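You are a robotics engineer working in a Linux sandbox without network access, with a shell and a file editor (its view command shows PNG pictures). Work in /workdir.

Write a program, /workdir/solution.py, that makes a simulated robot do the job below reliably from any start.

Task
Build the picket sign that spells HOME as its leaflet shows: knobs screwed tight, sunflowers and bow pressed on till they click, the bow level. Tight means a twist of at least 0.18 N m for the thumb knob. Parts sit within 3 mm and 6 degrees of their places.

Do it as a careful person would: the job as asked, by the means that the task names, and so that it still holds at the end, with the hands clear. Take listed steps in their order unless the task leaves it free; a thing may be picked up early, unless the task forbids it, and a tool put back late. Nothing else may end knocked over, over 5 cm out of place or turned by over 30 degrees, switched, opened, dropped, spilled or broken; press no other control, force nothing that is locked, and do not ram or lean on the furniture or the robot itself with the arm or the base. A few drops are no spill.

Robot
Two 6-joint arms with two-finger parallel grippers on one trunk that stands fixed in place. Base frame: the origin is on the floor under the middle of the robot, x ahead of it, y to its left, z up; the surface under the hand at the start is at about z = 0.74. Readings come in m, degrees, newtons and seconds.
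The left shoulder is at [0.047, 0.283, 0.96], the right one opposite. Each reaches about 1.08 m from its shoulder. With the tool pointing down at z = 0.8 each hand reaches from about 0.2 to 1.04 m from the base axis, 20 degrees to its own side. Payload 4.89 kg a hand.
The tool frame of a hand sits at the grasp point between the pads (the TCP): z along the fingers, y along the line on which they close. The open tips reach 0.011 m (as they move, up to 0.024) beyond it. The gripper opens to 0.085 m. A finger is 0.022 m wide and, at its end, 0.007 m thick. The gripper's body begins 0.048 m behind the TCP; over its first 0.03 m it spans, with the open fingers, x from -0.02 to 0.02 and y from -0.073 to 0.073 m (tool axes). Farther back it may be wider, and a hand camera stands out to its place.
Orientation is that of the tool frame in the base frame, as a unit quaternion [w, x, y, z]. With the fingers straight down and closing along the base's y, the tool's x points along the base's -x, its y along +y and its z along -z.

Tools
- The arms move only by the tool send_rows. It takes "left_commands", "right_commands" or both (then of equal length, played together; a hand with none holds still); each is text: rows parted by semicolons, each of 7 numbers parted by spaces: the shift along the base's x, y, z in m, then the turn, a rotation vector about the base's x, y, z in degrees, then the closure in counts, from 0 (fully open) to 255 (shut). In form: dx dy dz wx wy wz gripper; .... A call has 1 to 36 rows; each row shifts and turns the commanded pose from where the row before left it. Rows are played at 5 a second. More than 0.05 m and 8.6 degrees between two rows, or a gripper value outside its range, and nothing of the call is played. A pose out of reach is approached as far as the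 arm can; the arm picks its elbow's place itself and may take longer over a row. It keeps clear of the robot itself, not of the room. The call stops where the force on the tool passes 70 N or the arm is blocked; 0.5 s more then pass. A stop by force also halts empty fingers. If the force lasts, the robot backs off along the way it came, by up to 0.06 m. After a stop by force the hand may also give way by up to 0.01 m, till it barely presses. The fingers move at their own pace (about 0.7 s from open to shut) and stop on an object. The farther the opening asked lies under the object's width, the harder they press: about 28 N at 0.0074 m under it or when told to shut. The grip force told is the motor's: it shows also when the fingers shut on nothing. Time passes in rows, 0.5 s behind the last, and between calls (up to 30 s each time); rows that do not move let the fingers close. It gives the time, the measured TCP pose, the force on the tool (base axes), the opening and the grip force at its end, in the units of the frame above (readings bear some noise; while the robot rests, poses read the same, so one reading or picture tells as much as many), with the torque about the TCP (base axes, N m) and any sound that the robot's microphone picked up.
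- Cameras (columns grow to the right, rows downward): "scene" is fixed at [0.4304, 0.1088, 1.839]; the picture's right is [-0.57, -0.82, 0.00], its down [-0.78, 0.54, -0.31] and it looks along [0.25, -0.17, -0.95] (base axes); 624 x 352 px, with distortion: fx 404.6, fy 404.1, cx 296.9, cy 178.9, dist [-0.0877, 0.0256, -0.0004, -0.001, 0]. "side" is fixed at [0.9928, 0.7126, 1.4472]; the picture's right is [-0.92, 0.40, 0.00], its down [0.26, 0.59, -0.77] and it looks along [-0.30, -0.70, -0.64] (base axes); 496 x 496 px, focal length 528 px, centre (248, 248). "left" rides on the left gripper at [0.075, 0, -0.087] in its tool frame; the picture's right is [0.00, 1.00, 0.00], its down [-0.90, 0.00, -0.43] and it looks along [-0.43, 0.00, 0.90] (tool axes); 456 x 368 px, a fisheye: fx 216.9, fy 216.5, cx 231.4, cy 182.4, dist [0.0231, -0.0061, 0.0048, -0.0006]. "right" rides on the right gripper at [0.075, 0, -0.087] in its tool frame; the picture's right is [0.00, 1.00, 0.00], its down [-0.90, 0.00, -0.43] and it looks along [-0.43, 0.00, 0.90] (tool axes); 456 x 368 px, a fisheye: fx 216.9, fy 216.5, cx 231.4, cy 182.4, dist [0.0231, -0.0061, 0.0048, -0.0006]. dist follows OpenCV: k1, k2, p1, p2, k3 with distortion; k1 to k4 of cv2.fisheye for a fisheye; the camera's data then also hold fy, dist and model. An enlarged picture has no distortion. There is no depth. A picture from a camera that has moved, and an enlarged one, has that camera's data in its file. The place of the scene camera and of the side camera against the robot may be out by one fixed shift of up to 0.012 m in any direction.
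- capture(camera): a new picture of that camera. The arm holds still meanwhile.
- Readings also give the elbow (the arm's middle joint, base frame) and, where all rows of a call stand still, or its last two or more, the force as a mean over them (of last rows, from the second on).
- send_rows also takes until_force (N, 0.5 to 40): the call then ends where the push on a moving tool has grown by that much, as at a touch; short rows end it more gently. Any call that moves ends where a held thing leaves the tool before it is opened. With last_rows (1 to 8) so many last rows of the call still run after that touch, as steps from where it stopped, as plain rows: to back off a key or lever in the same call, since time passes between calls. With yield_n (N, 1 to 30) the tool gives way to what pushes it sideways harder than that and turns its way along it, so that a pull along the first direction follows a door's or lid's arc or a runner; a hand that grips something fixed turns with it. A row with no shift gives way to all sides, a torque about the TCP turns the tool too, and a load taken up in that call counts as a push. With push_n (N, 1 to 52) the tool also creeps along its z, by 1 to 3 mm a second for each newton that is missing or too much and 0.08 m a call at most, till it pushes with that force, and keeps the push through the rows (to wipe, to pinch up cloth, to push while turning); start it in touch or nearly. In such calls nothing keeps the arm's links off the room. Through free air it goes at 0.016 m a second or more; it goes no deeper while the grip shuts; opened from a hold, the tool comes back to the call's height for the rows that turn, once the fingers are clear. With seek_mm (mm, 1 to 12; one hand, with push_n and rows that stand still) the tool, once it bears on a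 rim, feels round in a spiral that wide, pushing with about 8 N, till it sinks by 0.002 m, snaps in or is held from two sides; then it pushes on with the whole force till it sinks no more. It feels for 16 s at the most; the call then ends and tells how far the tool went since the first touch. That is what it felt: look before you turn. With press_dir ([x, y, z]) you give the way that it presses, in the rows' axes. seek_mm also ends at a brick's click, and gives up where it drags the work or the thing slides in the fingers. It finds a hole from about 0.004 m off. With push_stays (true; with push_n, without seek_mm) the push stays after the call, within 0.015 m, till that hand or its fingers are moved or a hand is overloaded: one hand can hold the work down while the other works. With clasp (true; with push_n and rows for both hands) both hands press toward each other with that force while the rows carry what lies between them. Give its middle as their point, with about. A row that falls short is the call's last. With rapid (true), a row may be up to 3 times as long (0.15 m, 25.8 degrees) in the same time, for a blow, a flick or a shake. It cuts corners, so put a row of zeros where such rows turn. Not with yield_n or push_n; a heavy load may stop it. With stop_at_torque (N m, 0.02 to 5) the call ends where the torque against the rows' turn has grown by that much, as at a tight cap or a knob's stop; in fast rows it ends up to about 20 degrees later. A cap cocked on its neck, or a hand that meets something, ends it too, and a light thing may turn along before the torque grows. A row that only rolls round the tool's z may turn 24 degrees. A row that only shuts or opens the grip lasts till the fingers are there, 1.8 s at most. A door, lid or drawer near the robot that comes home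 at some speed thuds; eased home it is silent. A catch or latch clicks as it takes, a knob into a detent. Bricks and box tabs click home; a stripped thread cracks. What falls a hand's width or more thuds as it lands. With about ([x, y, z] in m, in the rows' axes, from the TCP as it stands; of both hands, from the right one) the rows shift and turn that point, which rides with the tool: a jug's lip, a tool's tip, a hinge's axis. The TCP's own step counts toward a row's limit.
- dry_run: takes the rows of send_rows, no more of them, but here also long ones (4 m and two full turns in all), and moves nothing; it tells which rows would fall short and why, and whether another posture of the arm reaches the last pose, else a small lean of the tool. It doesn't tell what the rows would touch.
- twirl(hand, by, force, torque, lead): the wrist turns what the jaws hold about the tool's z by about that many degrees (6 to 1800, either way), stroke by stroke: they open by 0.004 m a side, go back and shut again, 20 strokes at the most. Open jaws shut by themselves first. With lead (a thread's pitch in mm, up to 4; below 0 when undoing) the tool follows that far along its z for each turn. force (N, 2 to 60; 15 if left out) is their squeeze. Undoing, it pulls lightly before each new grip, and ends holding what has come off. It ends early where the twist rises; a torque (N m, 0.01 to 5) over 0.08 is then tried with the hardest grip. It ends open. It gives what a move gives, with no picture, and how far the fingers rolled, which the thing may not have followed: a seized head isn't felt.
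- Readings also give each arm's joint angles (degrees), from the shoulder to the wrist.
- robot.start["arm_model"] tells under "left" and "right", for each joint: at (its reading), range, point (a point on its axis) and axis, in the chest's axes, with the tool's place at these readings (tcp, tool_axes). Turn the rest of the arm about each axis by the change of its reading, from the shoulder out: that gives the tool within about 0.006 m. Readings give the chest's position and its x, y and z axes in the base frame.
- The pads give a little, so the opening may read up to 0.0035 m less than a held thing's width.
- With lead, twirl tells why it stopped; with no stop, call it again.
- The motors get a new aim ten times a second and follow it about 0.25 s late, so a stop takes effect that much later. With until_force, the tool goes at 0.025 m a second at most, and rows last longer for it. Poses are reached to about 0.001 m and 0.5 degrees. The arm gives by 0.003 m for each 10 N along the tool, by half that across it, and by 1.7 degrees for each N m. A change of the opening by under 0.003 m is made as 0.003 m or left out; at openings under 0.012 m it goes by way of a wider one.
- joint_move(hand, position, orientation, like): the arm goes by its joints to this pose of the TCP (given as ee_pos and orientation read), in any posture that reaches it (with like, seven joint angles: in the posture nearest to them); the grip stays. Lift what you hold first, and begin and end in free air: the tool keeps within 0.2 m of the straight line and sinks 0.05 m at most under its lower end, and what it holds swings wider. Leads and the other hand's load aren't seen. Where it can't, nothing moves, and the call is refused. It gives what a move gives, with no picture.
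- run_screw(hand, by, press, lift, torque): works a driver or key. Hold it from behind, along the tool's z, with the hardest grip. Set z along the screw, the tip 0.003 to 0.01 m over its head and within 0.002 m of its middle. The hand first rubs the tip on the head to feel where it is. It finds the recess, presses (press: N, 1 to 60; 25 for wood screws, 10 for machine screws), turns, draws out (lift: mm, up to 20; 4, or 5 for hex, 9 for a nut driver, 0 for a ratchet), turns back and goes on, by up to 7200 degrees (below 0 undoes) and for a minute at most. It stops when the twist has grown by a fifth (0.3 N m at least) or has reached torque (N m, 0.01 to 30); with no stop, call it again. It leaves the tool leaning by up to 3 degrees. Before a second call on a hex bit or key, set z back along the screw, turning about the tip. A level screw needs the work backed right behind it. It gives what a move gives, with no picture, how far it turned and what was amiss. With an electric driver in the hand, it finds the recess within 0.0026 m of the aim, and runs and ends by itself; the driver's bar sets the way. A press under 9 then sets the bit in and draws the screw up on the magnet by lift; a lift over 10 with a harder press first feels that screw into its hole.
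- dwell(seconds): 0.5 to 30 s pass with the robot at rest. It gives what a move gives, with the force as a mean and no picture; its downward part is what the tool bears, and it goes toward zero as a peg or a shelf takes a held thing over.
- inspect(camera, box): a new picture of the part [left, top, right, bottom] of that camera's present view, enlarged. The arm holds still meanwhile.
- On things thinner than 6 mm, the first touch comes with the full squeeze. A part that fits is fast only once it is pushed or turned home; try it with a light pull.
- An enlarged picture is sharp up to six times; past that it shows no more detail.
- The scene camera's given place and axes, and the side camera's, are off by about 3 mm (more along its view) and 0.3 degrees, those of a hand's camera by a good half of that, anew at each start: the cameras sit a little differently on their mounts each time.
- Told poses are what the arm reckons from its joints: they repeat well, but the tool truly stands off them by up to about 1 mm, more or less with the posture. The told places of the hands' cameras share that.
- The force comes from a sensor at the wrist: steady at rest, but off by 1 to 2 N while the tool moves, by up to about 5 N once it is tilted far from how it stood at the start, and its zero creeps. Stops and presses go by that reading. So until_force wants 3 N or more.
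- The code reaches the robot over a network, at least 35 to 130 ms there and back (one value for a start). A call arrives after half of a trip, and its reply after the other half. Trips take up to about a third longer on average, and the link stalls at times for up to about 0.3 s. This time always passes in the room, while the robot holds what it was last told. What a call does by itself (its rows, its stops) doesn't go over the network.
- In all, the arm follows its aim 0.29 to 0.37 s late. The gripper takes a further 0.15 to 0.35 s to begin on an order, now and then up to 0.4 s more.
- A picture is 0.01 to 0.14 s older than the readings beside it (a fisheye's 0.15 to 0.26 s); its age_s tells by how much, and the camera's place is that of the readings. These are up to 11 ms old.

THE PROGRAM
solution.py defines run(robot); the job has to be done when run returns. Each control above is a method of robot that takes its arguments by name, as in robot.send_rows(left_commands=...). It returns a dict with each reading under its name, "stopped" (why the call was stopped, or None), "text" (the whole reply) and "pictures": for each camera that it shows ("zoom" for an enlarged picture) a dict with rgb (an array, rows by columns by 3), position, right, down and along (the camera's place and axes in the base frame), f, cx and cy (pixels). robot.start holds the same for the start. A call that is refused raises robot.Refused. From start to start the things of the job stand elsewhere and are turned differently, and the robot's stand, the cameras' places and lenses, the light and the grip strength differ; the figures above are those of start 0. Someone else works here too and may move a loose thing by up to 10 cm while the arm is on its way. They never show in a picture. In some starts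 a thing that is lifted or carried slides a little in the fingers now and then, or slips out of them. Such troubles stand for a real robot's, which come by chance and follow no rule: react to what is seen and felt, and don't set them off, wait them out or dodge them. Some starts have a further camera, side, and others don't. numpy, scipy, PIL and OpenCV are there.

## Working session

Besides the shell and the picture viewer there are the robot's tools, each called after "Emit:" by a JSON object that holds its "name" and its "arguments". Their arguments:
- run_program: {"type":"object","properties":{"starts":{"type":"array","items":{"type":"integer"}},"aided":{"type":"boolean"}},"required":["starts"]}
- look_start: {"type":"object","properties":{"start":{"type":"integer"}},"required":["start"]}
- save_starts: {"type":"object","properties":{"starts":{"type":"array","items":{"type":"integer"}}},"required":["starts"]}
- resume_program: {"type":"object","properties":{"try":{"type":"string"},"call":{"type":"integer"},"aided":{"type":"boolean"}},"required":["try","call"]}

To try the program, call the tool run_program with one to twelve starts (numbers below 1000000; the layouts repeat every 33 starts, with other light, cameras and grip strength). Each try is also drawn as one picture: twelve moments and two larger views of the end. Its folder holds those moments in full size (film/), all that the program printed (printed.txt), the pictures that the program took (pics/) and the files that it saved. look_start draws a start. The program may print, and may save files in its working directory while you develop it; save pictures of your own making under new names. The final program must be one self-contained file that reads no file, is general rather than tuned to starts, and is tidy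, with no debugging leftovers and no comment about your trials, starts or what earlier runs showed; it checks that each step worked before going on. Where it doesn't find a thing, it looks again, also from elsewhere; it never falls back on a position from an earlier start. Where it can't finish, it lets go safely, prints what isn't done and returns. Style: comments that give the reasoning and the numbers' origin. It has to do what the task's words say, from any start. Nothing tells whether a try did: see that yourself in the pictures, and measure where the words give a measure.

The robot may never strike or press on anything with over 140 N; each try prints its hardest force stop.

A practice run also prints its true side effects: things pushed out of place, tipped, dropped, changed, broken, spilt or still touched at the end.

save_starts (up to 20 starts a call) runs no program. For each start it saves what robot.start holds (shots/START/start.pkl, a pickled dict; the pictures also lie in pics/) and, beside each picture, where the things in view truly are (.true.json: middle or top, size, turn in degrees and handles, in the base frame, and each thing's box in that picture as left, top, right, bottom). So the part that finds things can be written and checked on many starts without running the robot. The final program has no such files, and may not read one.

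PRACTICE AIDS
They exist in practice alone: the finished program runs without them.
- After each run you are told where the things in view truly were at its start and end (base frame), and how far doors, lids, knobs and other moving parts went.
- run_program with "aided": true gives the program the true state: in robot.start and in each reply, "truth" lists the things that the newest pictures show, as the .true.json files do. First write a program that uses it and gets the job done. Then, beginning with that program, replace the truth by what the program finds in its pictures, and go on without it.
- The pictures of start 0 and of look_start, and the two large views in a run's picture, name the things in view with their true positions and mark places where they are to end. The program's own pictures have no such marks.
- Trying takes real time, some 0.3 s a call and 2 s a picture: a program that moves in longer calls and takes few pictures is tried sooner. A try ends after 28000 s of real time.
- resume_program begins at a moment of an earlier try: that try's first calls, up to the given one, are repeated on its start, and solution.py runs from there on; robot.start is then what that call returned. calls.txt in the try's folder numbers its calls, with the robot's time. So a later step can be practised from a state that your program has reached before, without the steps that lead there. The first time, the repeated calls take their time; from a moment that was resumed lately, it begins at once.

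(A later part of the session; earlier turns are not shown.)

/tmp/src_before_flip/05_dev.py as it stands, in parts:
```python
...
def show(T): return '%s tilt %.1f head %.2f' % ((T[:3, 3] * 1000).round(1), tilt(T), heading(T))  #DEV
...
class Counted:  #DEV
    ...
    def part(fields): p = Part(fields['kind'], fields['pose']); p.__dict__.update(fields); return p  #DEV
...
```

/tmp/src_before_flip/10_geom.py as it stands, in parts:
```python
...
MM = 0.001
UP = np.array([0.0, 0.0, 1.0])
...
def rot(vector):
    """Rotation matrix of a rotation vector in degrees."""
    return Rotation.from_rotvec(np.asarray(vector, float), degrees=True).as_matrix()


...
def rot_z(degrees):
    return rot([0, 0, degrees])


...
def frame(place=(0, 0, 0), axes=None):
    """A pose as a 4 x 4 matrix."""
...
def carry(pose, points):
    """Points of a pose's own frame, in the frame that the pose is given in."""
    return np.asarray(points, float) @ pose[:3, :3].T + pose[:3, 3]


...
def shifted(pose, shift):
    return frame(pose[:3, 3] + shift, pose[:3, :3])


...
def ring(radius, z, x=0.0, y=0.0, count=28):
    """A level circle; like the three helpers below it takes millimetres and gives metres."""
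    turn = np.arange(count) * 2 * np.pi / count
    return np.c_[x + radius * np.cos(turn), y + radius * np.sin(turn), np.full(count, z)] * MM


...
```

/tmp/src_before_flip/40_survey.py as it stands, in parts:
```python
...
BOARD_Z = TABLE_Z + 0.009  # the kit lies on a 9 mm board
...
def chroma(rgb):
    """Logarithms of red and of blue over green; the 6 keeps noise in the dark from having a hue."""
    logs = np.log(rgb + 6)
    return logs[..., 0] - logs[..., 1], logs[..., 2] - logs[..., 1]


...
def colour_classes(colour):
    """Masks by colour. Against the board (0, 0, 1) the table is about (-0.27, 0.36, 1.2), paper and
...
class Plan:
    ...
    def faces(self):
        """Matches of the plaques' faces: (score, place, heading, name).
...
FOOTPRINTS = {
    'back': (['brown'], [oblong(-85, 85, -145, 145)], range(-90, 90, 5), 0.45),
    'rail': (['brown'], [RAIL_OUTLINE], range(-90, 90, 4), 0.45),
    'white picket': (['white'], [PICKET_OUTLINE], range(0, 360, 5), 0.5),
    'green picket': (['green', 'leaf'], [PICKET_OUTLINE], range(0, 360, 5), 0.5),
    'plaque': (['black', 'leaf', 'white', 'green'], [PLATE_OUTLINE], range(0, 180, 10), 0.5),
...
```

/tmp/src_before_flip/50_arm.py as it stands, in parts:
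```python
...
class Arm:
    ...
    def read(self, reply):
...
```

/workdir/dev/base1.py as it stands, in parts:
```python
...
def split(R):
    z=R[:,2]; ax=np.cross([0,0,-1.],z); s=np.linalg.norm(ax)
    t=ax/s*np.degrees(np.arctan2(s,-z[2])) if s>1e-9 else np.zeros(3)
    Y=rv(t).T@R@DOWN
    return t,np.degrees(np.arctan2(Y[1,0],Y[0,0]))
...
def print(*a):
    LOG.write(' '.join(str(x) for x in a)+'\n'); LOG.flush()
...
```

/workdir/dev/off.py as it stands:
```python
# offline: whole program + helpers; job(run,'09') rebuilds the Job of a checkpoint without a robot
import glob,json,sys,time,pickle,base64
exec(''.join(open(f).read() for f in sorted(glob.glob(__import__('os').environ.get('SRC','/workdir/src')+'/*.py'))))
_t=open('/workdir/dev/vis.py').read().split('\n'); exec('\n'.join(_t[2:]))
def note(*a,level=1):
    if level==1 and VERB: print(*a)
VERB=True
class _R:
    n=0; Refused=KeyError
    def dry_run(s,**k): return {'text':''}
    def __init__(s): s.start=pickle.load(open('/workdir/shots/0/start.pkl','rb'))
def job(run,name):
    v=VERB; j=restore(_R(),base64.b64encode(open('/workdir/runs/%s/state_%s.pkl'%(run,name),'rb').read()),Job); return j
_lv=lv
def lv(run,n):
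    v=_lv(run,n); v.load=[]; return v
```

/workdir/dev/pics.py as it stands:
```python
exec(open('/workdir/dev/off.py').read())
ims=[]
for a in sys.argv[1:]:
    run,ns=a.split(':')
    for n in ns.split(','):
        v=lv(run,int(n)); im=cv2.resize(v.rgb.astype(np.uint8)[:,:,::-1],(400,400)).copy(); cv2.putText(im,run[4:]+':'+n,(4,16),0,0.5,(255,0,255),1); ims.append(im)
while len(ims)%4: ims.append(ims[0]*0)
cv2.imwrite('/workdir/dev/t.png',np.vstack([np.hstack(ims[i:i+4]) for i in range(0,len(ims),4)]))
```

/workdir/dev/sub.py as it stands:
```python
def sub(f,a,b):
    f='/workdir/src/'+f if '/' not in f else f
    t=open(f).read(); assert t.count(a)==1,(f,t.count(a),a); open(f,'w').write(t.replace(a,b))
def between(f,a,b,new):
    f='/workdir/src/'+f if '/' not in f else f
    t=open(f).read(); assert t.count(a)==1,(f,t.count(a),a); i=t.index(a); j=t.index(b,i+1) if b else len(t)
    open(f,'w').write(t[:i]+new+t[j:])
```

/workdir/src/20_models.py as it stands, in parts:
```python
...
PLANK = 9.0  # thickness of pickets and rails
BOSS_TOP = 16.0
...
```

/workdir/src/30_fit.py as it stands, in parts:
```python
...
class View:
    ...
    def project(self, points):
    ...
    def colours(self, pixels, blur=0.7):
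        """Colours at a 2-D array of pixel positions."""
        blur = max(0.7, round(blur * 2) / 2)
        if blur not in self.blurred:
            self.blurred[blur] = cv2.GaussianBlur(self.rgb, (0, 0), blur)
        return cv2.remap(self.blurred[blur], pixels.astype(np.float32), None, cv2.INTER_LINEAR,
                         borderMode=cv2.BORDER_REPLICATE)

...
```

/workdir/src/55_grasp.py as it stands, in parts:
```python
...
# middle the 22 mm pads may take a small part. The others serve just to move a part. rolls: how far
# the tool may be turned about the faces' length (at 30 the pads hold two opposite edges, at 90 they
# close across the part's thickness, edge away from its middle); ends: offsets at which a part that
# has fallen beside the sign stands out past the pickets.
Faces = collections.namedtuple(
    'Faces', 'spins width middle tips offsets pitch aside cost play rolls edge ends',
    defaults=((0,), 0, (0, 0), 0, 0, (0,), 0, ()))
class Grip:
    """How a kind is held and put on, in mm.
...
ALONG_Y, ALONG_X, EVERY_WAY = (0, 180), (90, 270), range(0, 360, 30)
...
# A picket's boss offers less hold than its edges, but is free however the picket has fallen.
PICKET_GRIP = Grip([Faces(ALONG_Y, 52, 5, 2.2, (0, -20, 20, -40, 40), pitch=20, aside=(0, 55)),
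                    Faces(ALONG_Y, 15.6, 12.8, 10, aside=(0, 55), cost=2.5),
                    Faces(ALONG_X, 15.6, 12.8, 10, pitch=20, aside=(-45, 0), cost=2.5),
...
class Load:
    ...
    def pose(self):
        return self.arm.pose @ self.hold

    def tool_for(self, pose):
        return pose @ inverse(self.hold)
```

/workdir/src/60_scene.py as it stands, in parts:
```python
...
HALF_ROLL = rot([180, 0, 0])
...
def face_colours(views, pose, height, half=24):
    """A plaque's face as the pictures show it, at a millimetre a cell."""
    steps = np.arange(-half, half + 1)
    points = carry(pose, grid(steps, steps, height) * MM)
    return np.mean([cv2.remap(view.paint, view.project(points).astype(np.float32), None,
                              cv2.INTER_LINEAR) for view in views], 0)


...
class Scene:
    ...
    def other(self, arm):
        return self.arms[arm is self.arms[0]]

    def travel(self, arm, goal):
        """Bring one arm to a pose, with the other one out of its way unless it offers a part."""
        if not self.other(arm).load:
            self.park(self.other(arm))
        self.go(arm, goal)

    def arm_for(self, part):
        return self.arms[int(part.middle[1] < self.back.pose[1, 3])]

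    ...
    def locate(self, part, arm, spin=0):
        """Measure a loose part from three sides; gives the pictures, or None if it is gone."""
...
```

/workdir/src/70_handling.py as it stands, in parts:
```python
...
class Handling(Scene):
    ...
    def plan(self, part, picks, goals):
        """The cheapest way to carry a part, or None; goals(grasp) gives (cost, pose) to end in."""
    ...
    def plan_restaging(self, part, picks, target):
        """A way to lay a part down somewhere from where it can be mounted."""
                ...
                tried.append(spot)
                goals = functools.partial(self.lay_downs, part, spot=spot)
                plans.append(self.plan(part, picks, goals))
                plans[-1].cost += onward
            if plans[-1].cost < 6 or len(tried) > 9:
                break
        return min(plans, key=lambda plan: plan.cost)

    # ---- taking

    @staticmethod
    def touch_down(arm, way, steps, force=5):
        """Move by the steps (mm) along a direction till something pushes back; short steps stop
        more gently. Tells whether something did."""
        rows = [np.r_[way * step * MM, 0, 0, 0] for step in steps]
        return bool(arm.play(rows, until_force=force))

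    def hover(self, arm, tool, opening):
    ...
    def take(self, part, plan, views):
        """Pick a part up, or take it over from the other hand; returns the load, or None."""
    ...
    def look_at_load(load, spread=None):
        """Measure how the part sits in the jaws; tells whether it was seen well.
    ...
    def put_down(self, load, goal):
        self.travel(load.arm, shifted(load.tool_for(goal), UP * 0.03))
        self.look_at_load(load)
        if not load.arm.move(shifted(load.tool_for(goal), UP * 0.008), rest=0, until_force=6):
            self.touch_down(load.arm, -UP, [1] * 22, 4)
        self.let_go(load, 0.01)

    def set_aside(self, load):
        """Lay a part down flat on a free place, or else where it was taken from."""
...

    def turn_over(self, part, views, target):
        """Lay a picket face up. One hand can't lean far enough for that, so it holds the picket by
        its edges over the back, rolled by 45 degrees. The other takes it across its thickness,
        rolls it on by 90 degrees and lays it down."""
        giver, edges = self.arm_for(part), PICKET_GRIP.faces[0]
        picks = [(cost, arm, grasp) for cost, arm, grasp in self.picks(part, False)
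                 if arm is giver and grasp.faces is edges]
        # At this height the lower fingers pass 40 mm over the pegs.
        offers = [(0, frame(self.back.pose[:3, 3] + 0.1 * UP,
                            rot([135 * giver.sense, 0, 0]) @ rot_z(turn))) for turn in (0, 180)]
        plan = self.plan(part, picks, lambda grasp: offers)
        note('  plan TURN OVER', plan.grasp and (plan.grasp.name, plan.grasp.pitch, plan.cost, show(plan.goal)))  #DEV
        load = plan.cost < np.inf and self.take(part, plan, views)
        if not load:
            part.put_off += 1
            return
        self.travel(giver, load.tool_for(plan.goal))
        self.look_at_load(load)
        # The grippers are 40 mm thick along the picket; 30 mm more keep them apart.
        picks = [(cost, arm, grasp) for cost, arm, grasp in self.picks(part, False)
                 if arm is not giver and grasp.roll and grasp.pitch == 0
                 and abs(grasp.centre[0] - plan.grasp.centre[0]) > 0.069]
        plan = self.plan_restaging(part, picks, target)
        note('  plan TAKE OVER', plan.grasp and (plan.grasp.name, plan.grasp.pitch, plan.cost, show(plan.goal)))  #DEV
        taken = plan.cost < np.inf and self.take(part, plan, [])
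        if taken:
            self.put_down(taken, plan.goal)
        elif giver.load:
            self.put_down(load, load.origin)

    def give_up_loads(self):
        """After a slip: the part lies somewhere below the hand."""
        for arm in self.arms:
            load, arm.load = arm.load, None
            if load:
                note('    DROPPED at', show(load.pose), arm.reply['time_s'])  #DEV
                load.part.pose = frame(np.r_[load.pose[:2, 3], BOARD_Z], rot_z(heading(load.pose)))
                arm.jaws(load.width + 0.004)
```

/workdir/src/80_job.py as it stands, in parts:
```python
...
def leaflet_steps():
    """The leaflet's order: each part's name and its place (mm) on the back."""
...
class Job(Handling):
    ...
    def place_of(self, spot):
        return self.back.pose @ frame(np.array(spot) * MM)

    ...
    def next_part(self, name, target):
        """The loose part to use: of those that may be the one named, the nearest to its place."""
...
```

Emit:
{"name": "run_program", "arguments": {"starts": [165,168,172,175,178,181]}}

```text
start 165: the program ran to its end; ended at 934 s after 860 calls; force stops 0; side effects: none; picture: runs/044_start165/film.png
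truly, at the start (base frame, m): sign back middle [0.7, -0.015, 0.769], turned -90.0 degrees; white picket middle [0.646, 0.37, 0.765], turned -90.0 degrees; green picket middle [0.646, 0.285, 0.765], turned -90.0 degrees; white picket middle [0.646, -0.315, 0.765], turned -90.0 degrees; green picket middle [0.646, -0.4, 0.765], turned -90.0 degrees; cross rail middle [0.547, -0.015, 0.761], turned -90.0 degrees; cross rail middle [0.85, -0.015, 0.761], turned -90.0 degrees; letter h plaque middle [0.877, 0.279, 0.757], turned 34.0 degrees; wreath plaque middle [0.82, 0.37, 0.765], turned -90.0 degrees; letter m plaque middle [0.843, -0.289, 0.757], turned -79.0 degrees; letter e plaque middle [0.901, -0.382, 0.753], turned -111.0 degrees; thumb knob middle [0.546, 0.159, 0.758], turned -160.0 degrees; sunflower button middle [0.69, 0.195, 0.759], turned -90.0 degrees; thumb knob middle [0.613, 0.221, 0.758], turned -156.0 degrees; sunflower button middle [0.755, 0.195, 0.759], turned -90.0 degrees; thumb knob middle [0.538, -0.21, 0.758], turned -124.0 degrees
truly, at the end (base frame, m): sign back middle [0.7, -0.015, 0.769], turned -90.0 degrees; white picket middle [0.699, 0.083, 0.771], turned -90.0 degrees; green picket middle [0.699, 0.018, 0.771], turned -90.0 degrees; white picket middle [0.699, -0.049, 0.771], turned -90.0 degrees; green picket middle [0.699, -0.114, 0.771], turned -90.0 degrees; cross rail middle [0.547, -0.015, 0.761], turned -90.0 degrees; cross rail middle [0.85, -0.015, 0.761], turned -90.0 degrees; letter h plaque middle [0.877, 0.279, 0.757], turned 33.0 degrees; wreath plaque middle [0.82, 0.37, 0.765], turned -90.0 degrees; letter m plaque middle [0.843, -0.289, 0.757], turned -79.0 degrees; letter e plaque middle [0.901, -0.382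, 0.753], turned -111.0 degrees; thumb knob middle [0.546, 0.159, 0.758], turned -160.0 degrees; sunflower button middle [0.69, 0.195, 0.759], turned -90.0 degrees; thumb knob middle [0.613, 0.221, 0.758], turned -156.0 degrees; sunflower button middle [0.755, 0.195, 0.759], turned -90.0 degrees; thumb knob middle [0.538, -0.21, 0.758], turned -124.0 degrees
Not mounted: rail, rail, knob, knob, knob, knob, sunflower, sunflower, sunflower, sunflower, H, wreath, M, E, bow

start 168: the program ran to its end; ended at 853 s after 815 calls; force stops 0; side effects: none; picture: runs/044_start168/film.png
truly, at the start (base frame, m): sign back middle [0.7, -0.015, 0.769], turned -90.0 degrees; white picket middle [0.646, 0.37, 0.765], turned -90.0 degrees; green picket middle [0.646, 0.285, 0.765], turned -90.0 degrees; white picket middle [0.646, -0.315, 0.765], turned -90.0 degrees; green picket middle [0.769, -0.443, 0.757], turned -59.0 degrees; cross rail middle [0.547, -0.015, 0.761], turned -90.0 degrees; cross rail middle [0.85, -0.015, 0.761], turned -90.0 degrees; letter h plaque middle [0.82, 0.285, 0.757], turned -90.0 degrees; wreath plaque middle [0.799, 0.382, 0.765], turned 13.0 degrees; letter m plaque middle [0.957, -0.291, 0.748], turned -67.0 degrees; letter e plaque middle [0.841, -0.29, 0.757], turned -126.0 degrees; thumb knob middle [0.626, 0.164, 0.758], turned 75.0 degrees; sunflower button middle [0.69, 0.195, 0.759], turned -90.0 degrees; thumb knob middle [0.516, 0.213, 0.758], turned 157.0 degrees; sunflower button middle [0.747, 0.219, 0.759], turned -38.0 degrees; thumb knob middle [0.528, -0.217, 0.758], turned -104.0 degrees
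truly, at the end (base frame, m): sign back middle [0.7, -0.015, 0.769], turned -90.0 degrees; white picket middle [0.699, 0.084, 0.771], turned -90.0 degrees; green picket middle [0.699, 0.018, 0.771], turned -90.0 degrees; white picket middle [0.699, -0.047, 0.771], turned -90.0 degrees; green picket middle [0.698, -0.113, 0.771], turned -90.0 degrees; cross rail middle [0.547, -0.015, 0.761], turned -90.0 degrees; cross rail middle [0.85, -0.015, 0.761], turned -90.0 degrees; letter h plaque middle [0.82, 0.285, 0.757], turned -90.0 degrees; wreath plaque middle [0.799, 0.382, 0.765], turned 13.0 degrees; letter m plaque middle [0.957, -0.291, 0.748], turned -67.0 degrees; letter e plaque middle [0.841, -0.29, 0.757], turned -126.0 degrees; thumb knob middle [0.626, 0.164, 0.758], turned 75.0 degrees; sunflower button middle [0.69, 0.195, 0.759], turned -90.0 degrees; thumb knob middle [0.516, 0.213, 0.758], turned 157.0 degrees; sunflower button middle [0.747, 0.219, 0.759], turned -38.0 degrees; thumb knob middle [0.528, -0.217, 0.758], turned -104.0 degrees
Not mounted: rail, rail, knob, knob, knob, knob, sunflower, sunflower, sunflower, sunflower, H, wreath, M, E, bow

start 172: the program ran to its end; ended at 844 s after 718 calls; force stops 0; side effects: none; picture: runs/044_start172/film.png
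truly, at the start (base frame, m): sign back middle [0.65, -0.015, 0.769], turned -90.0 degrees; white picket middle [0.596, 0.37, 0.765], turned -90.0 degrees; green picket middle [0.596, 0.285, 0.765], turned -90.0 degrees; white picket middle [0.597, -0.315, 0.765], turned -90.0 degrees; green picket middle [0.597, -0.4, 0.765], turned -90.0 degrees; cross rail middle [0.497, -0.015, 0.761], turned -90.0 degrees; cross rail middle [0.8, -0.015, 0.761], turned -90.0 degrees; letter h plaque middle [0.77, 0.285, 0.757], turned -90.0 degrees; wreath plaque middle [0.77, 0.37, 0.765], turned -90.0 degrees; letter m plaque middle [0.889, -0.267, 0.748], turned 40.0 degrees; letter e plaque middle [0.809, -0.438, 0.757], turned -147.0 degrees; thumb knob middle [0.641, 0.228, 0.758], turned 59.0 degrees; sunflower button middle [0.634, 0.171, 0.759], turned 132.0 degrees; thumb knob middle [0.575, 0.195, 0.758], turned -90.0 degrees; sunflower button middle [0.704, 0.221, 0.759], turned -176.0 degrees; thumb knob middle [0.474, -0.229, 0.758], turned 136.0 degrees
truly, at the end (base frame, m): sign back middle [0.65, -0.015, 0.769], turned -90.0 degrees; white picket middle [0.648, 0.084, 0.771], turned -90.0 degrees; green picket middle [0.649, 0.018, 0.771], turned -90.0 degrees; white picket middle [0.649, -0.047, 0.771], turned -90.0 degrees; green picket middle [0.649, -0.114, 0.771], turned -90.0 degrees; cross rail middle [0.497, -0.015, 0.761], turned -90.0 degrees; cross rail middle [0.8, -0.015, 0.761], turned -90.0 degrees; letter h plaque middle [0.77, 0.285, 0.757], turned -90.0 degrees; wreath plaque middle [0.77, 0.37, 0.765], turned -90.0 degrees; letter m plaque middle [0.889, -0.267, 0.748], turned 40.0 degrees; letter e plaque middle [0.809, -0.438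, 0.757], turned -147.0 degrees; thumb knob middle [0.641, 0.226, 0.758], turned 58.0 degrees; sunflower button middle [0.634, 0.171, 0.759], turned 132.0 degrees; thumb knob middle [0.575, 0.195, 0.758], turned -90.0 degrees; sunflower button middle [0.704, 0.221, 0.759], turned -176.0 degrees; thumb knob middle [0.474, -0.229, 0.758], turned 136.0 degrees
Not mounted: rail, rail, knob, knob, knob, knob, sunflower, sunflower, sunflower, sunflower, H, wreath, M, E, bow

start 175: the program ran to its end; ended at 998 s after 888 calls; force stops 0; side effects: none; picture: runs/044_start175/film.png
truly, at the start (base frame, m): sign back middle [0.7, -0.015, 0.769], turned -90.0 degrees; white picket middle [0.646, 0.37, 0.765], turned -90.0 degrees; green picket middle [0.646, 0.285, 0.765], turned -90.0 degrees; white picket middle [0.646, -0.315, 0.765], turned -90.0 degrees; green picket middle [0.672, -0.395, 0.763], turned 88.0 degrees; cross rail middle [0.547, -0.015, 0.761], turned -90.0 degrees; cross rail middle [0.85, -0.015, 0.761], turned -90.0 degrees; letter h plaque middle [0.82, 0.285, 0.757], turned -90.0 degrees; wreath plaque middle [0.802, 0.369, 0.765], turned 99.0 degrees; letter m plaque middle [0.951, -0.299, 0.748], turned -129.0 degrees; letter e plaque middle [0.849, -0.283, 0.757], turned 89.0 degrees; thumb knob middle [0.549, 0.154, 0.758], turned -103.0 degrees; sunflower button middle [0.69, 0.195, 0.759], turned -90.0 degrees; thumb knob middle [0.625, 0.195, 0.758], turned -90.0 degrees; sunflower button middle [0.755, 0.195, 0.759], turned -90.0 degrees; thumb knob middle [0.577, -0.255, 0.758], turned -17.0 degrees
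truly, at the end (base frame, m): sign back middle [0.7, -0.015, 0.769], turned -90.0 degrees; white picket middle [0.698, 0.084, 0.771], turned -90.0 degrees; green picket middle [0.698, 0.018, 0.771], turned -90.0 degrees; white picket middle [0.699, -0.048, 0.771], turned -90.0 degrees; green picket middle [0.699, -0.114, 0.771], turned -90.0 degrees; cross rail middle [0.547, -0.015, 0.761], turned -90.0 degrees; cross rail middle [0.85, -0.015, 0.761], turned -90.0 degrees; letter h plaque middle [0.82, 0.285, 0.757], turned -90.0 degrees; wreath plaque middle [0.802, 0.369, 0.765], turned 99.0 degrees; letter m plaque middle [0.951, -0.299, 0.748], turned -129.0 degrees; letter e plaque middle [0.849, -0.283, 0.757], turned 89.0 degrees; thumb knob middle [0.549, 0.154, 0.758], turned -103.0 degrees; sunflower button middle [0.69, 0.195, 0.759], turned -90.0 degrees; thumb knob middle [0.625, 0.195, 0.758], turned -90.0 degrees; sunflower button middle [0.755, 0.195, 0.759], turned -90.0 degrees; thumb knob middle [0.577, -0.255, 0.758], turned -17.0 degrees
Not mounted: rail, rail, knob, knob, knob, knob, sunflower, sunflower, sunflower, sunflower, H, wreath, M, E, bow

start 178: the program ran to its end; ended at 1044 s after 797 calls; force stops 0; side effects: none; picture: runs/044_start178/film.png
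truly, at the start (base frame, m): sign back middle [0.65, -0.015, 0.769], turned -90.0 degrees; white picket middle [0.597, 0.37, 0.765], turned -90.0 degrees; green picket middle [0.597, 0.285, 0.765], turned -90.0 degrees; white picket middle [0.597, -0.315, 0.765], turned -90.0 degrees; green picket middle [0.612, -0.4, 0.765], turned -90.0 degrees; cross rail middle [0.497, -0.015, 0.761], turned -90.0 degrees; cross rail middle [0.8, -0.015, 0.761], turned -90.0 degrees; letter h plaque middle [0.78, 0.29, 0.757], turned 64.0 degrees; wreath plaque middle [0.83, 0.37, 0.764], turned -96.0 degrees; letter m plaque middle [0.8, -0.211, 0.757], turned -153.0 degrees; letter e plaque middle [0.82, -0.37, 0.757], turned -92.0 degrees; thumb knob middle [0.456, 0.328, 0.753], turned -96.0 degrees; sunflower button middle [0.631, 0.219, 0.759], turned -152.0 degrees; thumb knob middle [0.568, 0.158, 0.758], turned -100.0 degrees; sunflower button middle [0.705, 0.195, 0.759], turned -90.0 degrees; thumb knob middle [0.5, -0.197, 0.758], turned -167.0 degrees
truly, at the end (base frame, m): sign back middle [0.65, -0.015, 0.769], turned -90.0 degrees; white picket middle [0.649, 0.084, 0.771], turned -90.0 degrees; green picket middle [0.649, 0.018, 0.771], turned -90.0 degrees; white picket middle [0.649, -0.048, 0.771], turned -90.0 degrees; green picket middle [0.628, -0.17, 0.766], turned 90.0 degrees; cross rail middle [0.497, -0.015, 0.761], turned -90.0 degrees; cross rail middle [0.8, -0.015, 0.761], turned -90.0 degrees; letter h plaque middle [0.78, 0.29, 0.757], turned 64.0 degrees; wreath plaque middle [0.83, 0.37, 0.764], turned -96.0 degrees; letter m plaque middle [0.8, -0.211, 0.757], turned -153.0 degrees; letter e plaque middle [0.82, -0.37, 0.757],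 turned -92.0 degrees; thumb knob middle [0.456, 0.328, 0.753], turned -96.0 degrees; sunflower button middle [0.631, 0.218, 0.759], turned -153.0 degrees; thumb knob middle [0.568, 0.158, 0.758], turned -100.0 degrees; sunflower button middle [0.705, 0.195, 0.759], turned -90.0 degrees; thumb knob middle [0.5, -0.197, 0.758], turned -167.0 degrees
Stopped: the green picket didn't go on
Not mounted: green picket, rail, rail, knob, knob, knob, knob, sunflower, sunflower, sunflower, sunflower, H, wreath, M, E, bow

start 181: the program ran to its end; ended at 900 s after 885 calls; force stops 0; side effects: none; picture: runs/044_start181/film.png
truly, at the start (base frame, m): sign back middle [0.7, 0.035, 0.769], turned -90.0 degrees; white picket middle [0.658, 0.434, 0.765], turned -72.0 degrees; green picket middle [0.646, 0.335, 0.765], turned -90.0 degrees; white picket middle [0.646, -0.265, 0.765], turned -90.0 degrees; green picket middle [0.658, -0.388, 0.759], turned 68.0 degrees; cross rail middle [0.547, 0.035, 0.761], turned -90.0 degrees; cross rail middle [0.85, 0.035, 0.761], turned -90.0 degrees; letter h plaque middle [0.82, 0.335, 0.757], turned -90.0 degrees; wreath plaque middle [0.85, 0.435, 0.765], turned 71.0 degrees; letter m plaque middle [0.997, -0.242, 0.748], turned -155.0 degrees; letter e plaque middle [0.82, -0.198, 0.757], turned 73.0 degrees; thumb knob middle [0.572, 0.262, 0.758], turned -36.0 degrees; sunflower button middle [0.686, 0.262, 0.759], turned -84.0 degrees; thumb knob middle [0.625, 0.245, 0.758], turned -90.0 degrees; sunflower button middle [0.755, 0.245, 0.759], turned -90.0 degrees; thumb knob middle [0.533, -0.197, 0.758], turned -78.0 degrees
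truly, at the end (base frame, m): sign back middle [0.7, 0.035, 0.769], turned -90.0 degrees; white picket middle [0.699, 0.133, 0.771], turned -90.0 degrees; green picket middle [0.698, -0.064, 0.771], turned -90.0 degrees; white picket middle [0.699, 0.002, 0.771], turned -90.0 degrees; green picket middle [0.699, 0.068, 0.771], turned -90.0 degrees; cross rail middle [0.547, 0.035, 0.761], turned -90.0 degrees; cross rail middle [0.85, 0.035, 0.761], turned -90.0 degrees; letter h plaque middle [0.82, 0.335, 0.757], turned -90.0 degrees; wreath plaque middle [0.85, 0.435, 0.765], turned 71.0 degrees; letter m plaque middle [0.997, -0.242, 0.748], turned -155.0 degrees; letter e plaque middle [0.82, -0.198, 0.757], turned 73.0 degrees; thumb knob middle [0.572, 0.262, 0.758], turned -36.0 degrees; sunflower button middle [0.686, 0.262, 0.759], turned -84.0 degrees; thumb knob middle [0.625, 0.245, 0.758], turned -90.0 degrees; sunflower button middle [0.755, 0.245, 0.759], turned -90.0 degrees; thumb knob middle [0.533, -0.197, 0.758], turned -78.0 degrees
Not mounted: rail, rail, knob, knob, knob, knob, sunflower, sunflower, sunflower, sunflower, H, wreath, M, E, bow
```

```bash
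cd /workdir; for s in 165 168 172 175 181; do echo == $s; grep -v "shows\|flat\|beside\|refind\|refit\|in hand\|sign \[\|host\|check\|stock\|calib\|hanger\|gripped\|down:" runs/044_start$s/log.txt | awk '/^STEP/{printf "\n%s %s: ",$1,$2;next} /located/{match($0,/tilt [0-9.]+/); printf "L(%s) ",substr($0,RSTART+5,RLENGTH-5); next} /plan/{printf "%s%s ",$2,($4=="None"?"-None":""); next} {printf "%s ",$1}'; echo; done; awk '/^STEP 3/{f=1} f' runs/044_start178/log.txt | grep -v "shows\|flat\|beside" | cut -c1-170 | head -70
```

```text
== 165

STEP 0: L(0.1) TEST TURN TAKE-None L(0.1) direct 
STEP 1: L(0.1) TEST TURN TAKE L(179.9) TURN TAKE L(0.2) direct 
STEP 2: L(0.1) TEST TURN TAKE L(179.8) TURN TAKE L(16.7) direct DROPPED L(0.1) direct DROPPED L(0.1) direct 
STEP 3: L(0.2) TEST TURN TAKE L(179.9) TURN TAKE EDGE? L(64.8) MISS L(15.0) direct 
== 168

STEP 0: L(0.0) TEST TURN TAKE-None L(0.1) direct 
STEP 1: L(0.1) TEST TURN TAKE L(180.0) TURN TAKE L(0.1) direct 
STEP 2: L(0.1) TEST TURN TAKE L(180.0) TURN TAKE L(0.1) direct 
STEP 3: L(6.7) TEST TURN SLID? TAKE L(175.9) TURN TAKE L(0.1) direct 
== 172

STEP 0: L(0.0) TEST TURN TAKE-None L(0.2) direct 
STEP 1: L(0.1) TEST TURN TAKE L(180.0) TURN TAKE L(0.0) direct 
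STEP 2: L(0.0) TEST TURN TAKE L(179.9) TURN TAKE L(0.1) direct 
STEP 3: L(0.1) TEST TURN TAKE L(180.0) TURN TAKE L(0.1) direct 
== 175

STEP 0: L(0.1) TEST TURN TAKE L(179.9) TURN TAKE L(0.1) direct 
STEP 1: L(0.1) TEST TURN TAKE L(180.0) TURN TAKE L(0.2) direct 
STEP 2: L(0.1) TEST TURN TAKE L(175.3) TURN TAKE L(0.1) direct 
STEP 3: L(3.3) TEST TURN TAKE L(179.9) TURN TAKE L(0.1) direct 
== 181

STEP 0: L(0.1) TEST TURN TAKE-None L(0.1) direct PUSHED: 
STEP 1: L(0.1) TEST TURN TAKE L(179.9) TURN MOVED L(9.5) direct 
STEP 2: L(0.1) TEST TURN TAKE L(175.4) TURN TAKE L(0.1) direct 
STEP 3: L(177.8) TURN TAKE L(0.1) TEST TURN TAKE L(179.9) TURN TAKE L(0.1) direct 
STEP 3 green picket (0, -99.0, 0) t 664.0
    refind [(0.96, [-7.0, -1.0], 0.0, 'green picket')]
  located green picket [ 601.2 -399.9  757.5] tilt 0.1 head 0.70 share 0.62 views 112 
    TEST FLIP
  plan TURN OVER ((180, 52, 0, 0, [0.0, 0.0, -0.0]), -180, np.float64(4.19919379627631), '[637.3 -14.9 863. ] tilt 135.0 head 0.00')
    refit [ 601.3 -400.1  766.4] tilt 179.7 head 0.68
    refit [ 601.3 -400.1  766.4] tilt 179.7 head 0.69
    gripped 0.0521 27.8 hold [ 0.4 -0.1 12.8] tilt 0.3 head -179.89
    in hand 117 shift [-0.14 -0.04 -0.01] turn [ 0.01  0.09 -0.15] share 0.91 w 0.0521
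    in hand 118 shift [-0.18 -0.09  0.16] turn [0.05 0.73 0.17] share 0.51 w 0.0521
  plan TAKE OVER ((0, 9.0, 90, -72, [-0.0, -0.0, -0.0]), 0, np.float64(15.275159019306246), '[926.6 255.9 763.5] tilt 65.0 head 0.15')
    refit [636.5 -14.3 864.1] tilt 135.4 head 0.64
    refit [636.1 -13.8 864.7] tilt 135.4 head 0.99
    gripped 0.0093 27.4 hold [-72.6  -4.9  35.2] tilt 90.1 head 179.78
    in hand 121 shift [-0.2  -0.33 -0.  ] turn [-0.04 -0.    0.14] share 0.76 w 0.0093
    in hand 122 shift [-0.12  0.    0.14] turn [ 0.04  0.02 -0.03] share 0.93 w 0.0087
    refind [(0.98, [-13.0, -34.0], 0.0, 'green picket')]
  located green picket [926.4 227.8 756.4] tilt 179.9 head -0.72 share 0.56 views 123 
  plan TURN OVER ((180, 52, 0, 20, [-0.0, 0.0, -0.0]), -180, np.float64(4.868734581406209), '[637.3 -14.9 863. ] tilt 135.0 head 0.00')
    refit [926.4 227.9 756.4] tilt 179.7 head -0.68
    refit [926.4 227.8 756.4] tilt 179.7 head -0.65
    gripped 0.0521 27.5 hold [-19.7   0.1  13.2] tilt 0.3 head 179.96
    in hand 128 shift [ 0.06 -0.14  0.09] turn [ 0.01 -0.08 -0.03] share 0.78 w 0.0521
    in hand 129 shift [ 0.08 -0.04 -0.12] turn [-0.06 -0.08  0.06] share 0.76 w 0.0521
  plan TAKE OVER ((0, 9.0, -90, 72, [0.0, 0.0, -0.0]), 0, np.float64(15.258421470413758), '[ 582.  -314.   780.5] tilt 65.0 head 0.00')
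    refit [638.1 -15.3 862.1] tilt 133.9 head 0.21
    refit [638.1 -15.  861.7] tilt 133.6 head 0.06
    gripped 0.0093 27.4 hold [71.4  3.9 37.1] tilt 90.5 head -179.84
    in hand 132 shift [ 0.11 -0.71  0.03] turn [-0.02  0.01 -0.48] share 0.90 w 0.0093
    in hand 133 shift [-0.03 -0.01 -0.23] turn [-0.    0.02  0.08] share 0.81 w 0.0087
    refind [(0.95, [-10.0, 23.0], 0.0, 'green picket')]
  located green picket [ 582.2 -297.1  757.6] tilt 0.1 head 0.56 share 0.59 views 134 
  plan direct right (0, 52, 0, 0, [-0.0, -0.0, 0.0]) pitch 0 open 68 cost 1.5 goal [ 637.6 -113.9  763. ] tilt 0.0 head 0.15
    refit [ 581.8 -297.   757.7] tilt 0.2 head 0.61
    refit [ 581.8 -297.   757.6] tilt 0.1 head 0.63
    gripped 0.0521 28.1 hold [-0.6  0.4 23. ] tilt 179.8 head 179.71
    in hand 139 shift [-0.07 -0.04  0.16] turn [ 0.04 -0.14 -0.07] share 0.88 w 0.0521
    DROPPED at [ 637.1 -170.1  834.2] tilt 0.5 head 0.71 868.8
    refind [(0.86, [-31.0, 0.0], 0.0, 'green picket')]
  located green picket [ 616.8 -174.5  772.4] tilt 141.9 head -0.22 share 0.82 views 140 
  plan TURN OVER None
    refind [(0.93, [-10.0, 0.0], 0.0, 'green picket')]
  located green picket [ 617.  -174.4  772.1] tilt 142.2 head -0.21 share 0.82 views 143 
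  plan TURN OVER None
    refind [(0.78, [-13.0, -1.0], 0.0, 'green picket')]
  located green picket [ 616.5 -174.5  772.5] tilt 141.7 head -0.23 share 0.78 views 146 
  plan TURN OVER None
    refind [(0.87, [-10.0, 0.0], 0.0, 'green picket')]
  located green picket [ 616.8 -174.5  772.4] tilt 141.8 head -0.26 share 0.85 views 149 
  plan TURN OVER None
    refind [(0.93, [-10.0, 0.0], 0.0, 'green picket')]
  located green picket [ 616.9 -174.3  772.3] tilt 142.3 head -0.22 share 0.78 views 152 
  plan TURN OVER None
    refind [(0.78, [-13.0, -1.0], 0.0, 'green picket')]
  located green picket [ 616.4 -174.4  772.9] tilt 141.7 head -0.37 share 0.80 views 155 
  plan TURN OVER None
    refind [(0.87, [-10.0, 0.0], 0.0, 'green picket')]
  located green picket [ 616.6 -174.6  773. ] tilt 141.6 head -0.22 share 0.83 views 158 
  plan TURN OVER None
    refind [(0.93, [-10.0, 0.0], 0.0, 'green picket')]
  located green picket [ 616.7 -174.6  772.5] tilt 142.2 head -0.26 share 0.87 views 161 
  plan TURN OVER None
    refind [(0.78, [-12.0, -1.0], 0.0, 'green picket')]
  located green picket [ 616.5 -174.4  772.8] tilt 141.7 head -0.27 share 0.79 views 164 
  plan TURN OVER None
    refind [(0.87, [-10.0, 0.0], 0.0, 'green picket')]
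  located green picket [ 617.  -174.5  772.9] tilt 141.7 head -0.19 share 0.81 views 167 
  plan TURN OVER None
    refind [(0.93, [-12.0, 0.0], 0.0, 'green picket')]
  located green picket [ 616.5 -174.5  772.4] tilt 142.1 head -0.21 share 0.75 views 170 
```

```bash
cd /workdir; python3 dev/pics.py 044_start178:140,141,142,144; grep -n " 86[6-9]\.\| 87[0-9]\." runs/044_start178/calls.txt | cut -c1-80; grep checkpoint runs/044_start178/log.txt;  awk '/^STEP 3/{f=1} f' runs/044_start165/log.txt | grep -A22 "TAKE OVER" | tail -22 | cut -c1-200
```

```text
728:728 867.0 s send_rows
729:729 868.8 s send_rows
730:730 870.3 s send_rows
731:731 872.9 s send_rows
732:732 873.0 s capture
733:733 875.5 s send_rows
734:734 875.7 s inspect
735:735 878.0 s send_rows
736:736 878.2 s inspect
checkpoint 00 call 40
checkpoint 01 call 114
checkpoint 02 call 289
checkpoint 03 call 500
      shows 142 covered 0.73 share 0.51
    refit [688.1 -14.9 861.4] tilt 134.3 head 0.13
      shows 143 covered 0.87 share 0.77
    refit [688.  -14.6 861. ] tilt 134.0 head -0.61
    gripped 0.0092 32.8 hold [71.2  4.2 37. ] tilt 90.0 head 179.73
    in hand 144 shift [-0.05  0.04 -0.  ] turn [0.18 0.   0.1 ] share 0.87 w 0.0092
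    in hand 145 shift [0.15 0.13 0.14] turn [0.06 0.49 0.06] share 0.80 w 0.0088
    refind []
    EDGE? bar 0.30 ['0.22 [ 607.9 -307.3  794. ] tilt 105.1 head 1.87', '0.21 [ 629.1 -308.3  783.1] tilt 102.0 head 1.58']
  located green picket [ 629.4 -310.   780.2] tilt 64.8 head 0.34 share 0.03 views 146 NOT THERE
  MISS 1
    refind [(0.78, [-10.0, 27.0], 0.0, 'green picket')]
      beside 0.35 0.34
      flat 0.35 [ 629.5 -288.7  756.3] tilt 0.2 head 1.56 free 0.76 [ 629.7 -290.3  755.9] tilt 15.0 head 1.56
      shows 150 covered 0.29 share 0.83
      shows 151 covered 0.91 share 0.93
  located green picket [ 629.7 -290.3  755.9] tilt 15.0 head 1.56 share 0.76 views 149 
  plan direct right (0, 52, 0, 20, [-0.0, -0.0, 0.0]) pitch 0 open 68 cost 3.3 goal [ 687.5 -114.1  763. ] tilt 0.0 head 0.05
      shows 152 covered 0.97 share 0.95
    refit [ 629.7 -290.3  756. ] tilt 15.0 head 1.58
      shows 153 covered 0.98 share 0.96
    refit [ 629.7 -290.3  756. ] tilt 14.9 head 1.59
```

View /workdir/dev/t.png

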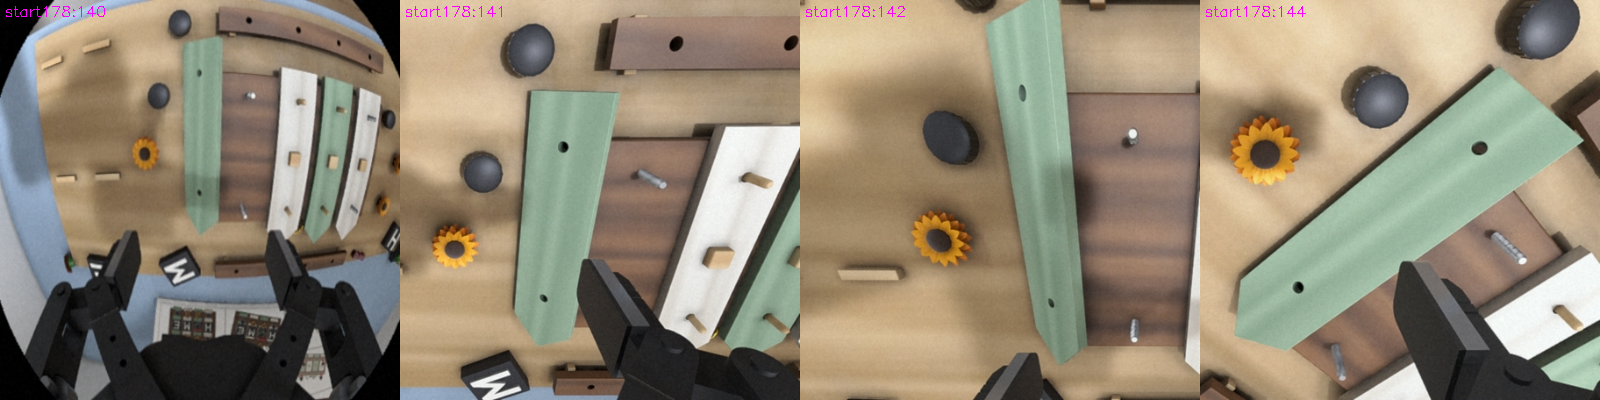

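```bash
cd /workdir; cat > /tmp/e3.py <<'EOF'
exec(open('/workdir/dev/sub.py').read())
sub('src/55_grasp.py','''PICKET_GRIP = Grip([Faces(ALONG_Y, 52, 5, 2.2, (0, -20, 20, -40, 40), pitch=20, aside=(0, 55)),
''','''PICKET_EDGES = Faces(ALONG_Y, 52, 5, 2.2, (0, -20, 20, -40, 40), pitch=20, aside=(0, 55),
                     rolls=(-18, 0, 18))
PICKET_GRIP = Grip([PICKET_EDGES,
''')
sub('src/55_grasp.py','''(at 30 the pads hold two opposite edges, at 90 they
# close''','''(up to 30 the pads hold two opposite edges, at 90 they
# close''')
between('src/70_handling.py','''    def turn_over(self''','''    def give_up_loads''','''    def turn_over(self, part, views, target):
        """Lay a picket face up, by handing it from one arm to the other."""
        offer, onward = min((self.plan_handover(part, giver, target) for giver in self.arms),
                            key=lambda plans: plans[0].cost + plans[1].cost)
        note('  plan TURN OVER', *[p.grasp and (p.arm.side, p.grasp.name, p.grasp.pitch, round(float(p.cost), 1), show(p.goal)) for p in (offer, onward)])  #DEV
        load = onward.cost < np.inf and self.take(part, offer, views)
        if not load:
            part.put_off += 1
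            return
        self.travel(offer.arm, load.tool_for(offer.goal))
        self.look_at_load(load)
        taken = self.take(part, onward, [])
        if taken:
            self.put_down(taken, onward.goal)
        elif offer.arm.load:
            self.set_aside(load)

''')
sub('src/70_handling.py','''    # ---- taking
''','''    def plan_handover(self, part, giver, target):
        """The two plans that turn a picket face up; one hand can't lean far enough for that.

        The giver holds it by its edges over the back, rolled by 45 degrees. The other hand takes
        it across its thickness, rolls it on by 90 degrees and lays it down."""
        place = self.back.pose[:3, 3] + 0.1 * UP  # the lower fingers then pass 40 mm over the pegs
        goals = [(0, frame(place, rot([135 * giver.sense, 0, 0]) @ rot_z(turn))) for turn in (0, 180)]
        offer = self.plan(part, [(cost, arm, grasp) for cost, arm, grasp in self.picks(part, False)
                                 if arm is giver and grasp.faces is PICKET_EDGES],
                          lambda grasp: goals)
        if offer.cost == np.inf:
            return offer, offer
        lying, part.pose = part.pose, offer.goal
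        # Along the picket each gripper takes up 40 mm; 30 mm more keep them apart.
        picks = [(cost, arm, grasp) for cost, arm, grasp in self.picks(part, False)
                 if arm is not giver and grasp.faces.edge and grasp.pitch == 0
                 and abs(grasp.centre[0] - offer.grasp.centre[0]) > 0.069]
        onward, part.pose = self.plan_restaging(part, picks, target), lying
        return offer, onward

    # ---- taking
''')
EOF
python3 /tmp/e3.py; cat > /tmp/t9.py <<'EOF'
exec(open('/workdir/dev/off.py').read())
def tell(p): return p.grasp and (p.arm.side, p.grasp.name, p.grasp.pitch, round(float(p.cost), 1), show(p.goal))
def go(state,run,n,at,kind):
    j=job(*state); name,spot=leaflet_steps()[int(state[1])]; part=j.next_part(name,j.place_of(spot))
    if at: part.pose=frame(at+[BOARD_Z])
    vs=[lv(run,k) for k in (n,n+1,n+2)]
    arm=j.arm_for(part); j.overlook=lambda *a: vs[0]; j.travel=lambda *a: 0; it=iter(vs[1:]); arm.picture=lambda *a: next(it)
    j.locate(part,arm)
    for g in j.arms:
        t=time.time(); print([tell(p) for p in j.plan_handover(part,g,j.place_of(spot))], time.time()-t)
go(('044_start178','03'),'044_start178',140,[.637,-.17],'green picket')
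VERB=False
for s in (165,168,172,175,178,181):
    j=job('044_start%d'%s,'00'); name,spot=leaflet_steps()[0]; part=j.next_part(name,j.place_of(spot))
    for y in (0.1,0.3):
        part.pose=frame([j.back.pose[0,3]-0.05,j.back.pose[1,3]+y,0.80 if y<.2 else 0.785],HALF_ROLL)
        print(s,y,[[round(float(p.cost),1) for p in j.plan_handover(part,g,j.place_of(spot))] for g in j.arms])
EOF
python3 /tmp/t9.py;  python3 dev/pics.py 044_start165:146,147,148,149
```

```text
    refind [(0.87, [-31.0, 0.0], 0.0, 'green picket')]
      beside 0.35 0.33
      flat 0.35 [ 616.89 -167.92  750.35] tilt 0.11 head -0.21 free 0.72 [ 616.8  -168.93  765.3 ] tilt 38.06 head -0.22
      beside 0.27 0.28
      flat 0.27 [ 616.63 -170.33  772.72] tilt 179.81 head -0.29 free 0.82 [ 616.77 -174.48  772.39] tilt 141.94 head -0.22
      shows 141 covered 1.00 share 0.90
      shows 142 covered 1.00 share 0.92
  located green picket [ 616.77 -174.48  772.39] tilt 141.94 head -0.22 share 0.82 views 140 
[('left', (180, 52, 18, 0, [0.0, -1.2, -1.6]), -180, 7.8, '[637.3  -14.85 863.  ] tilt 135.00 head -180.00'), ('right', (180, 9.0, -90, -72, [0.0, -0.0, -0.0]), 0, 15.5, '[ 582.   -314.    780.47] tilt 65.00 head -0.00')] 6.333240509033203
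[('right', (180, 52, 18, 0, [0.0, -1.2, -1.6]), -180, 6.4, '[637.3  -14.85 863.  ] tilt 135.00 head 0.00'), ('left', (0, 9.0, 90, -72, [0.0, -0.0, -0.0]), 0, 15.2, '[582.   284.   780.47] tilt 65.00 head 0.00')] 6.382652282714844
165 0.1 [[4.2, inf], [5.2, 14.4]]
165 0.3 [[4.2, inf], [5.2, 14.4]]
168 0.1 [[4.2, inf], [5.2, 14.4]]
168 0.3 [[4.2, inf], [5.2, 14.4]]
172 0.1 [[4.2, inf], [5.2, 14.4]]
172 0.3 [[4.2, inf], [5.2, 14.4]]
175 0.1 [[4.2, 18.9], [5.2, 14.4]]
175 0.3 [[4.2, 18.9], [5.2, 14.4]]
178 0.1 [[4.2, inf], [5.2, 14.4]]
178 0.3 [[4.2, inf], [5.2, 14.4]]
181 0.1 [[4.2, inf], [5.2, 14.4]]
181 0.3 [[4.2, inf], [6.1, 14.8]]
```

View /workdir/dev/t.png

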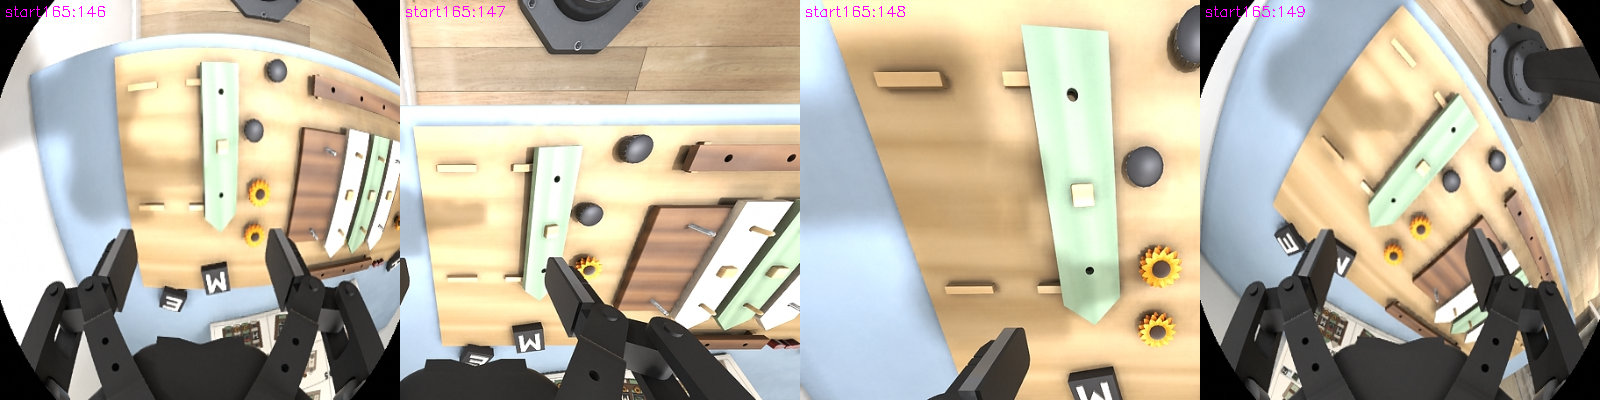

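```bash
cd /workdir; cat > /tmp/t7.py <<'EOF'
exec(open('/workdir/dev/off.py').read())
import glob,re
rows=[]
for f in sorted(glob.glob('/workdir/runs/04[014]*/log.txt')+glob.glob('/workdir/runs/02[567]*/log.txt')):
    run=f.split('/')[-2]
    for l in open(f):
        m=re.match(r'  located (\w+ picket) \[(.*?)\] tilt ([\d.]+) head ([-\d.]+) share ([\d.]+) views (\d+) *$',l)
        if not m or 5<float(m.group(3))<175: continue
        pose=frame(np.array(m.group(2).split(),float)*MM,rot_z(float(m.group(4))))
        n=int(m.group(6)); r=[]; down=float(m.group(3))>90 or run=='041_start142' and n>44
        if float(m.group(3))>90: pose=shifted(pose,-0.009*UP)
        try: vs=[lv(run,n+k) for k in (0,1,2)]
        except Exception as e: continue
        own=[];d=[]
        for v in vs:
            own.append(colour_classes(face_colours([v],pose,BOSS_TOP,3))[FOOTPRINTS[m.group(1)][0][0]].mean())
            pts=carry(pose,[ring(3,BOSS_TOP),ring(20,PLANK)])
            c=np.median(np.dstack(chroma(v.colours(v.project(pts)))),axis=1)
            d.append(np.linalg.norm(c[0]-c[1]))
        rows.append((down,m.group(1),np.median(own),np.median(d),run,n,np.round(d,2)))
for down in (False,True):
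  for kind in ('white picket','green picket'):
    a=[r for r in rows if r[0]==down and r[1]==kind]
    print(down,kind,len(a),'own',np.percentile([r[2] for r in a],[0,5,50,95,100]),'d',np.percentile([r[3] for r in a],[0,5,50,95,100]).round(3))
    for r in sorted(a,key=lambda r:r[3]*(-1 if down else 1))[:3]: print('   ',r[2:])
EOF
python3 /tmp/t7.py
```

```text
False white picket 147 own [0. 0. 0. 0. 0.] d [0.262 0.267 0.281 0.304 0.342]
    (np.float64(0.0), np.float32(0.2618313), '025_start51', 42, array([0.25, 0.26, 0.3 ], dtype=float32))
    (np.float64(0.0), np.float32(0.26534748), '041_start150', 42, array([0.26, 0.27, 0.3 ], dtype=float32))
    (np.float64(0.0), np.float32(0.2658569), '041_start149', 42, array([0.25, 0.27, 0.32], dtype=float32))
False green picket 123 own [0.     0.     0.     0.     0.5102] d [0.155 0.209 0.278 0.312 0.334]
    (np.float64(0.5102040816326531), np.float32(0.15527774), '044_start165', 124, array([0.15, 0.16, 0.21], dtype=float32))
    (np.float64(0.0), np.float32(0.17049466), '040_start133', 61, array([0.17, 0.08, 0.28], dtype=float32))
    (np.float64(0.3877551020408163), np.float32(0.18344717), '025_start42', 60, array([0.18, 0.18, 0.19], dtype=float32))
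True white picket 7 own [1. 1. 1. 1. 1.] d [0.005 0.005 0.007 0.009 0.009]
    (np.float64(1.0), np.float32(0.008886938), '044_start172', 83, array([0.01, 0.  , 0.01], dtype=float32))
    (np.float64(1.0), np.float32(0.008110915), '044_start165', 83, array([0.01, 0.  , 0.01], dtype=float32))
    (np.float64(1.0), np.float32(0.0071613067), '044_start168', 83, array([0.01, 0.01, 0.01], dtype=float32))
True green picket 25 own [1. 1. 1. 1. 1.] d [0.004 0.006 0.011 0.013 0.014]
    (np.float64(1.0), np.float32(0.014357309), '044_start172', 49, array([0.01, 0.01, 0.02], dtype=float32))
    (np.float64(1.0), np.float32(0.013698853), '044_start178', 49, array([0.02, 0.01, 0.01], dtype=float32))
    (np.float64(1.0), np.float32(0.012035307), '041_start142', 140, array([0.01, 0.01, 0.01], dtype=float32))
```

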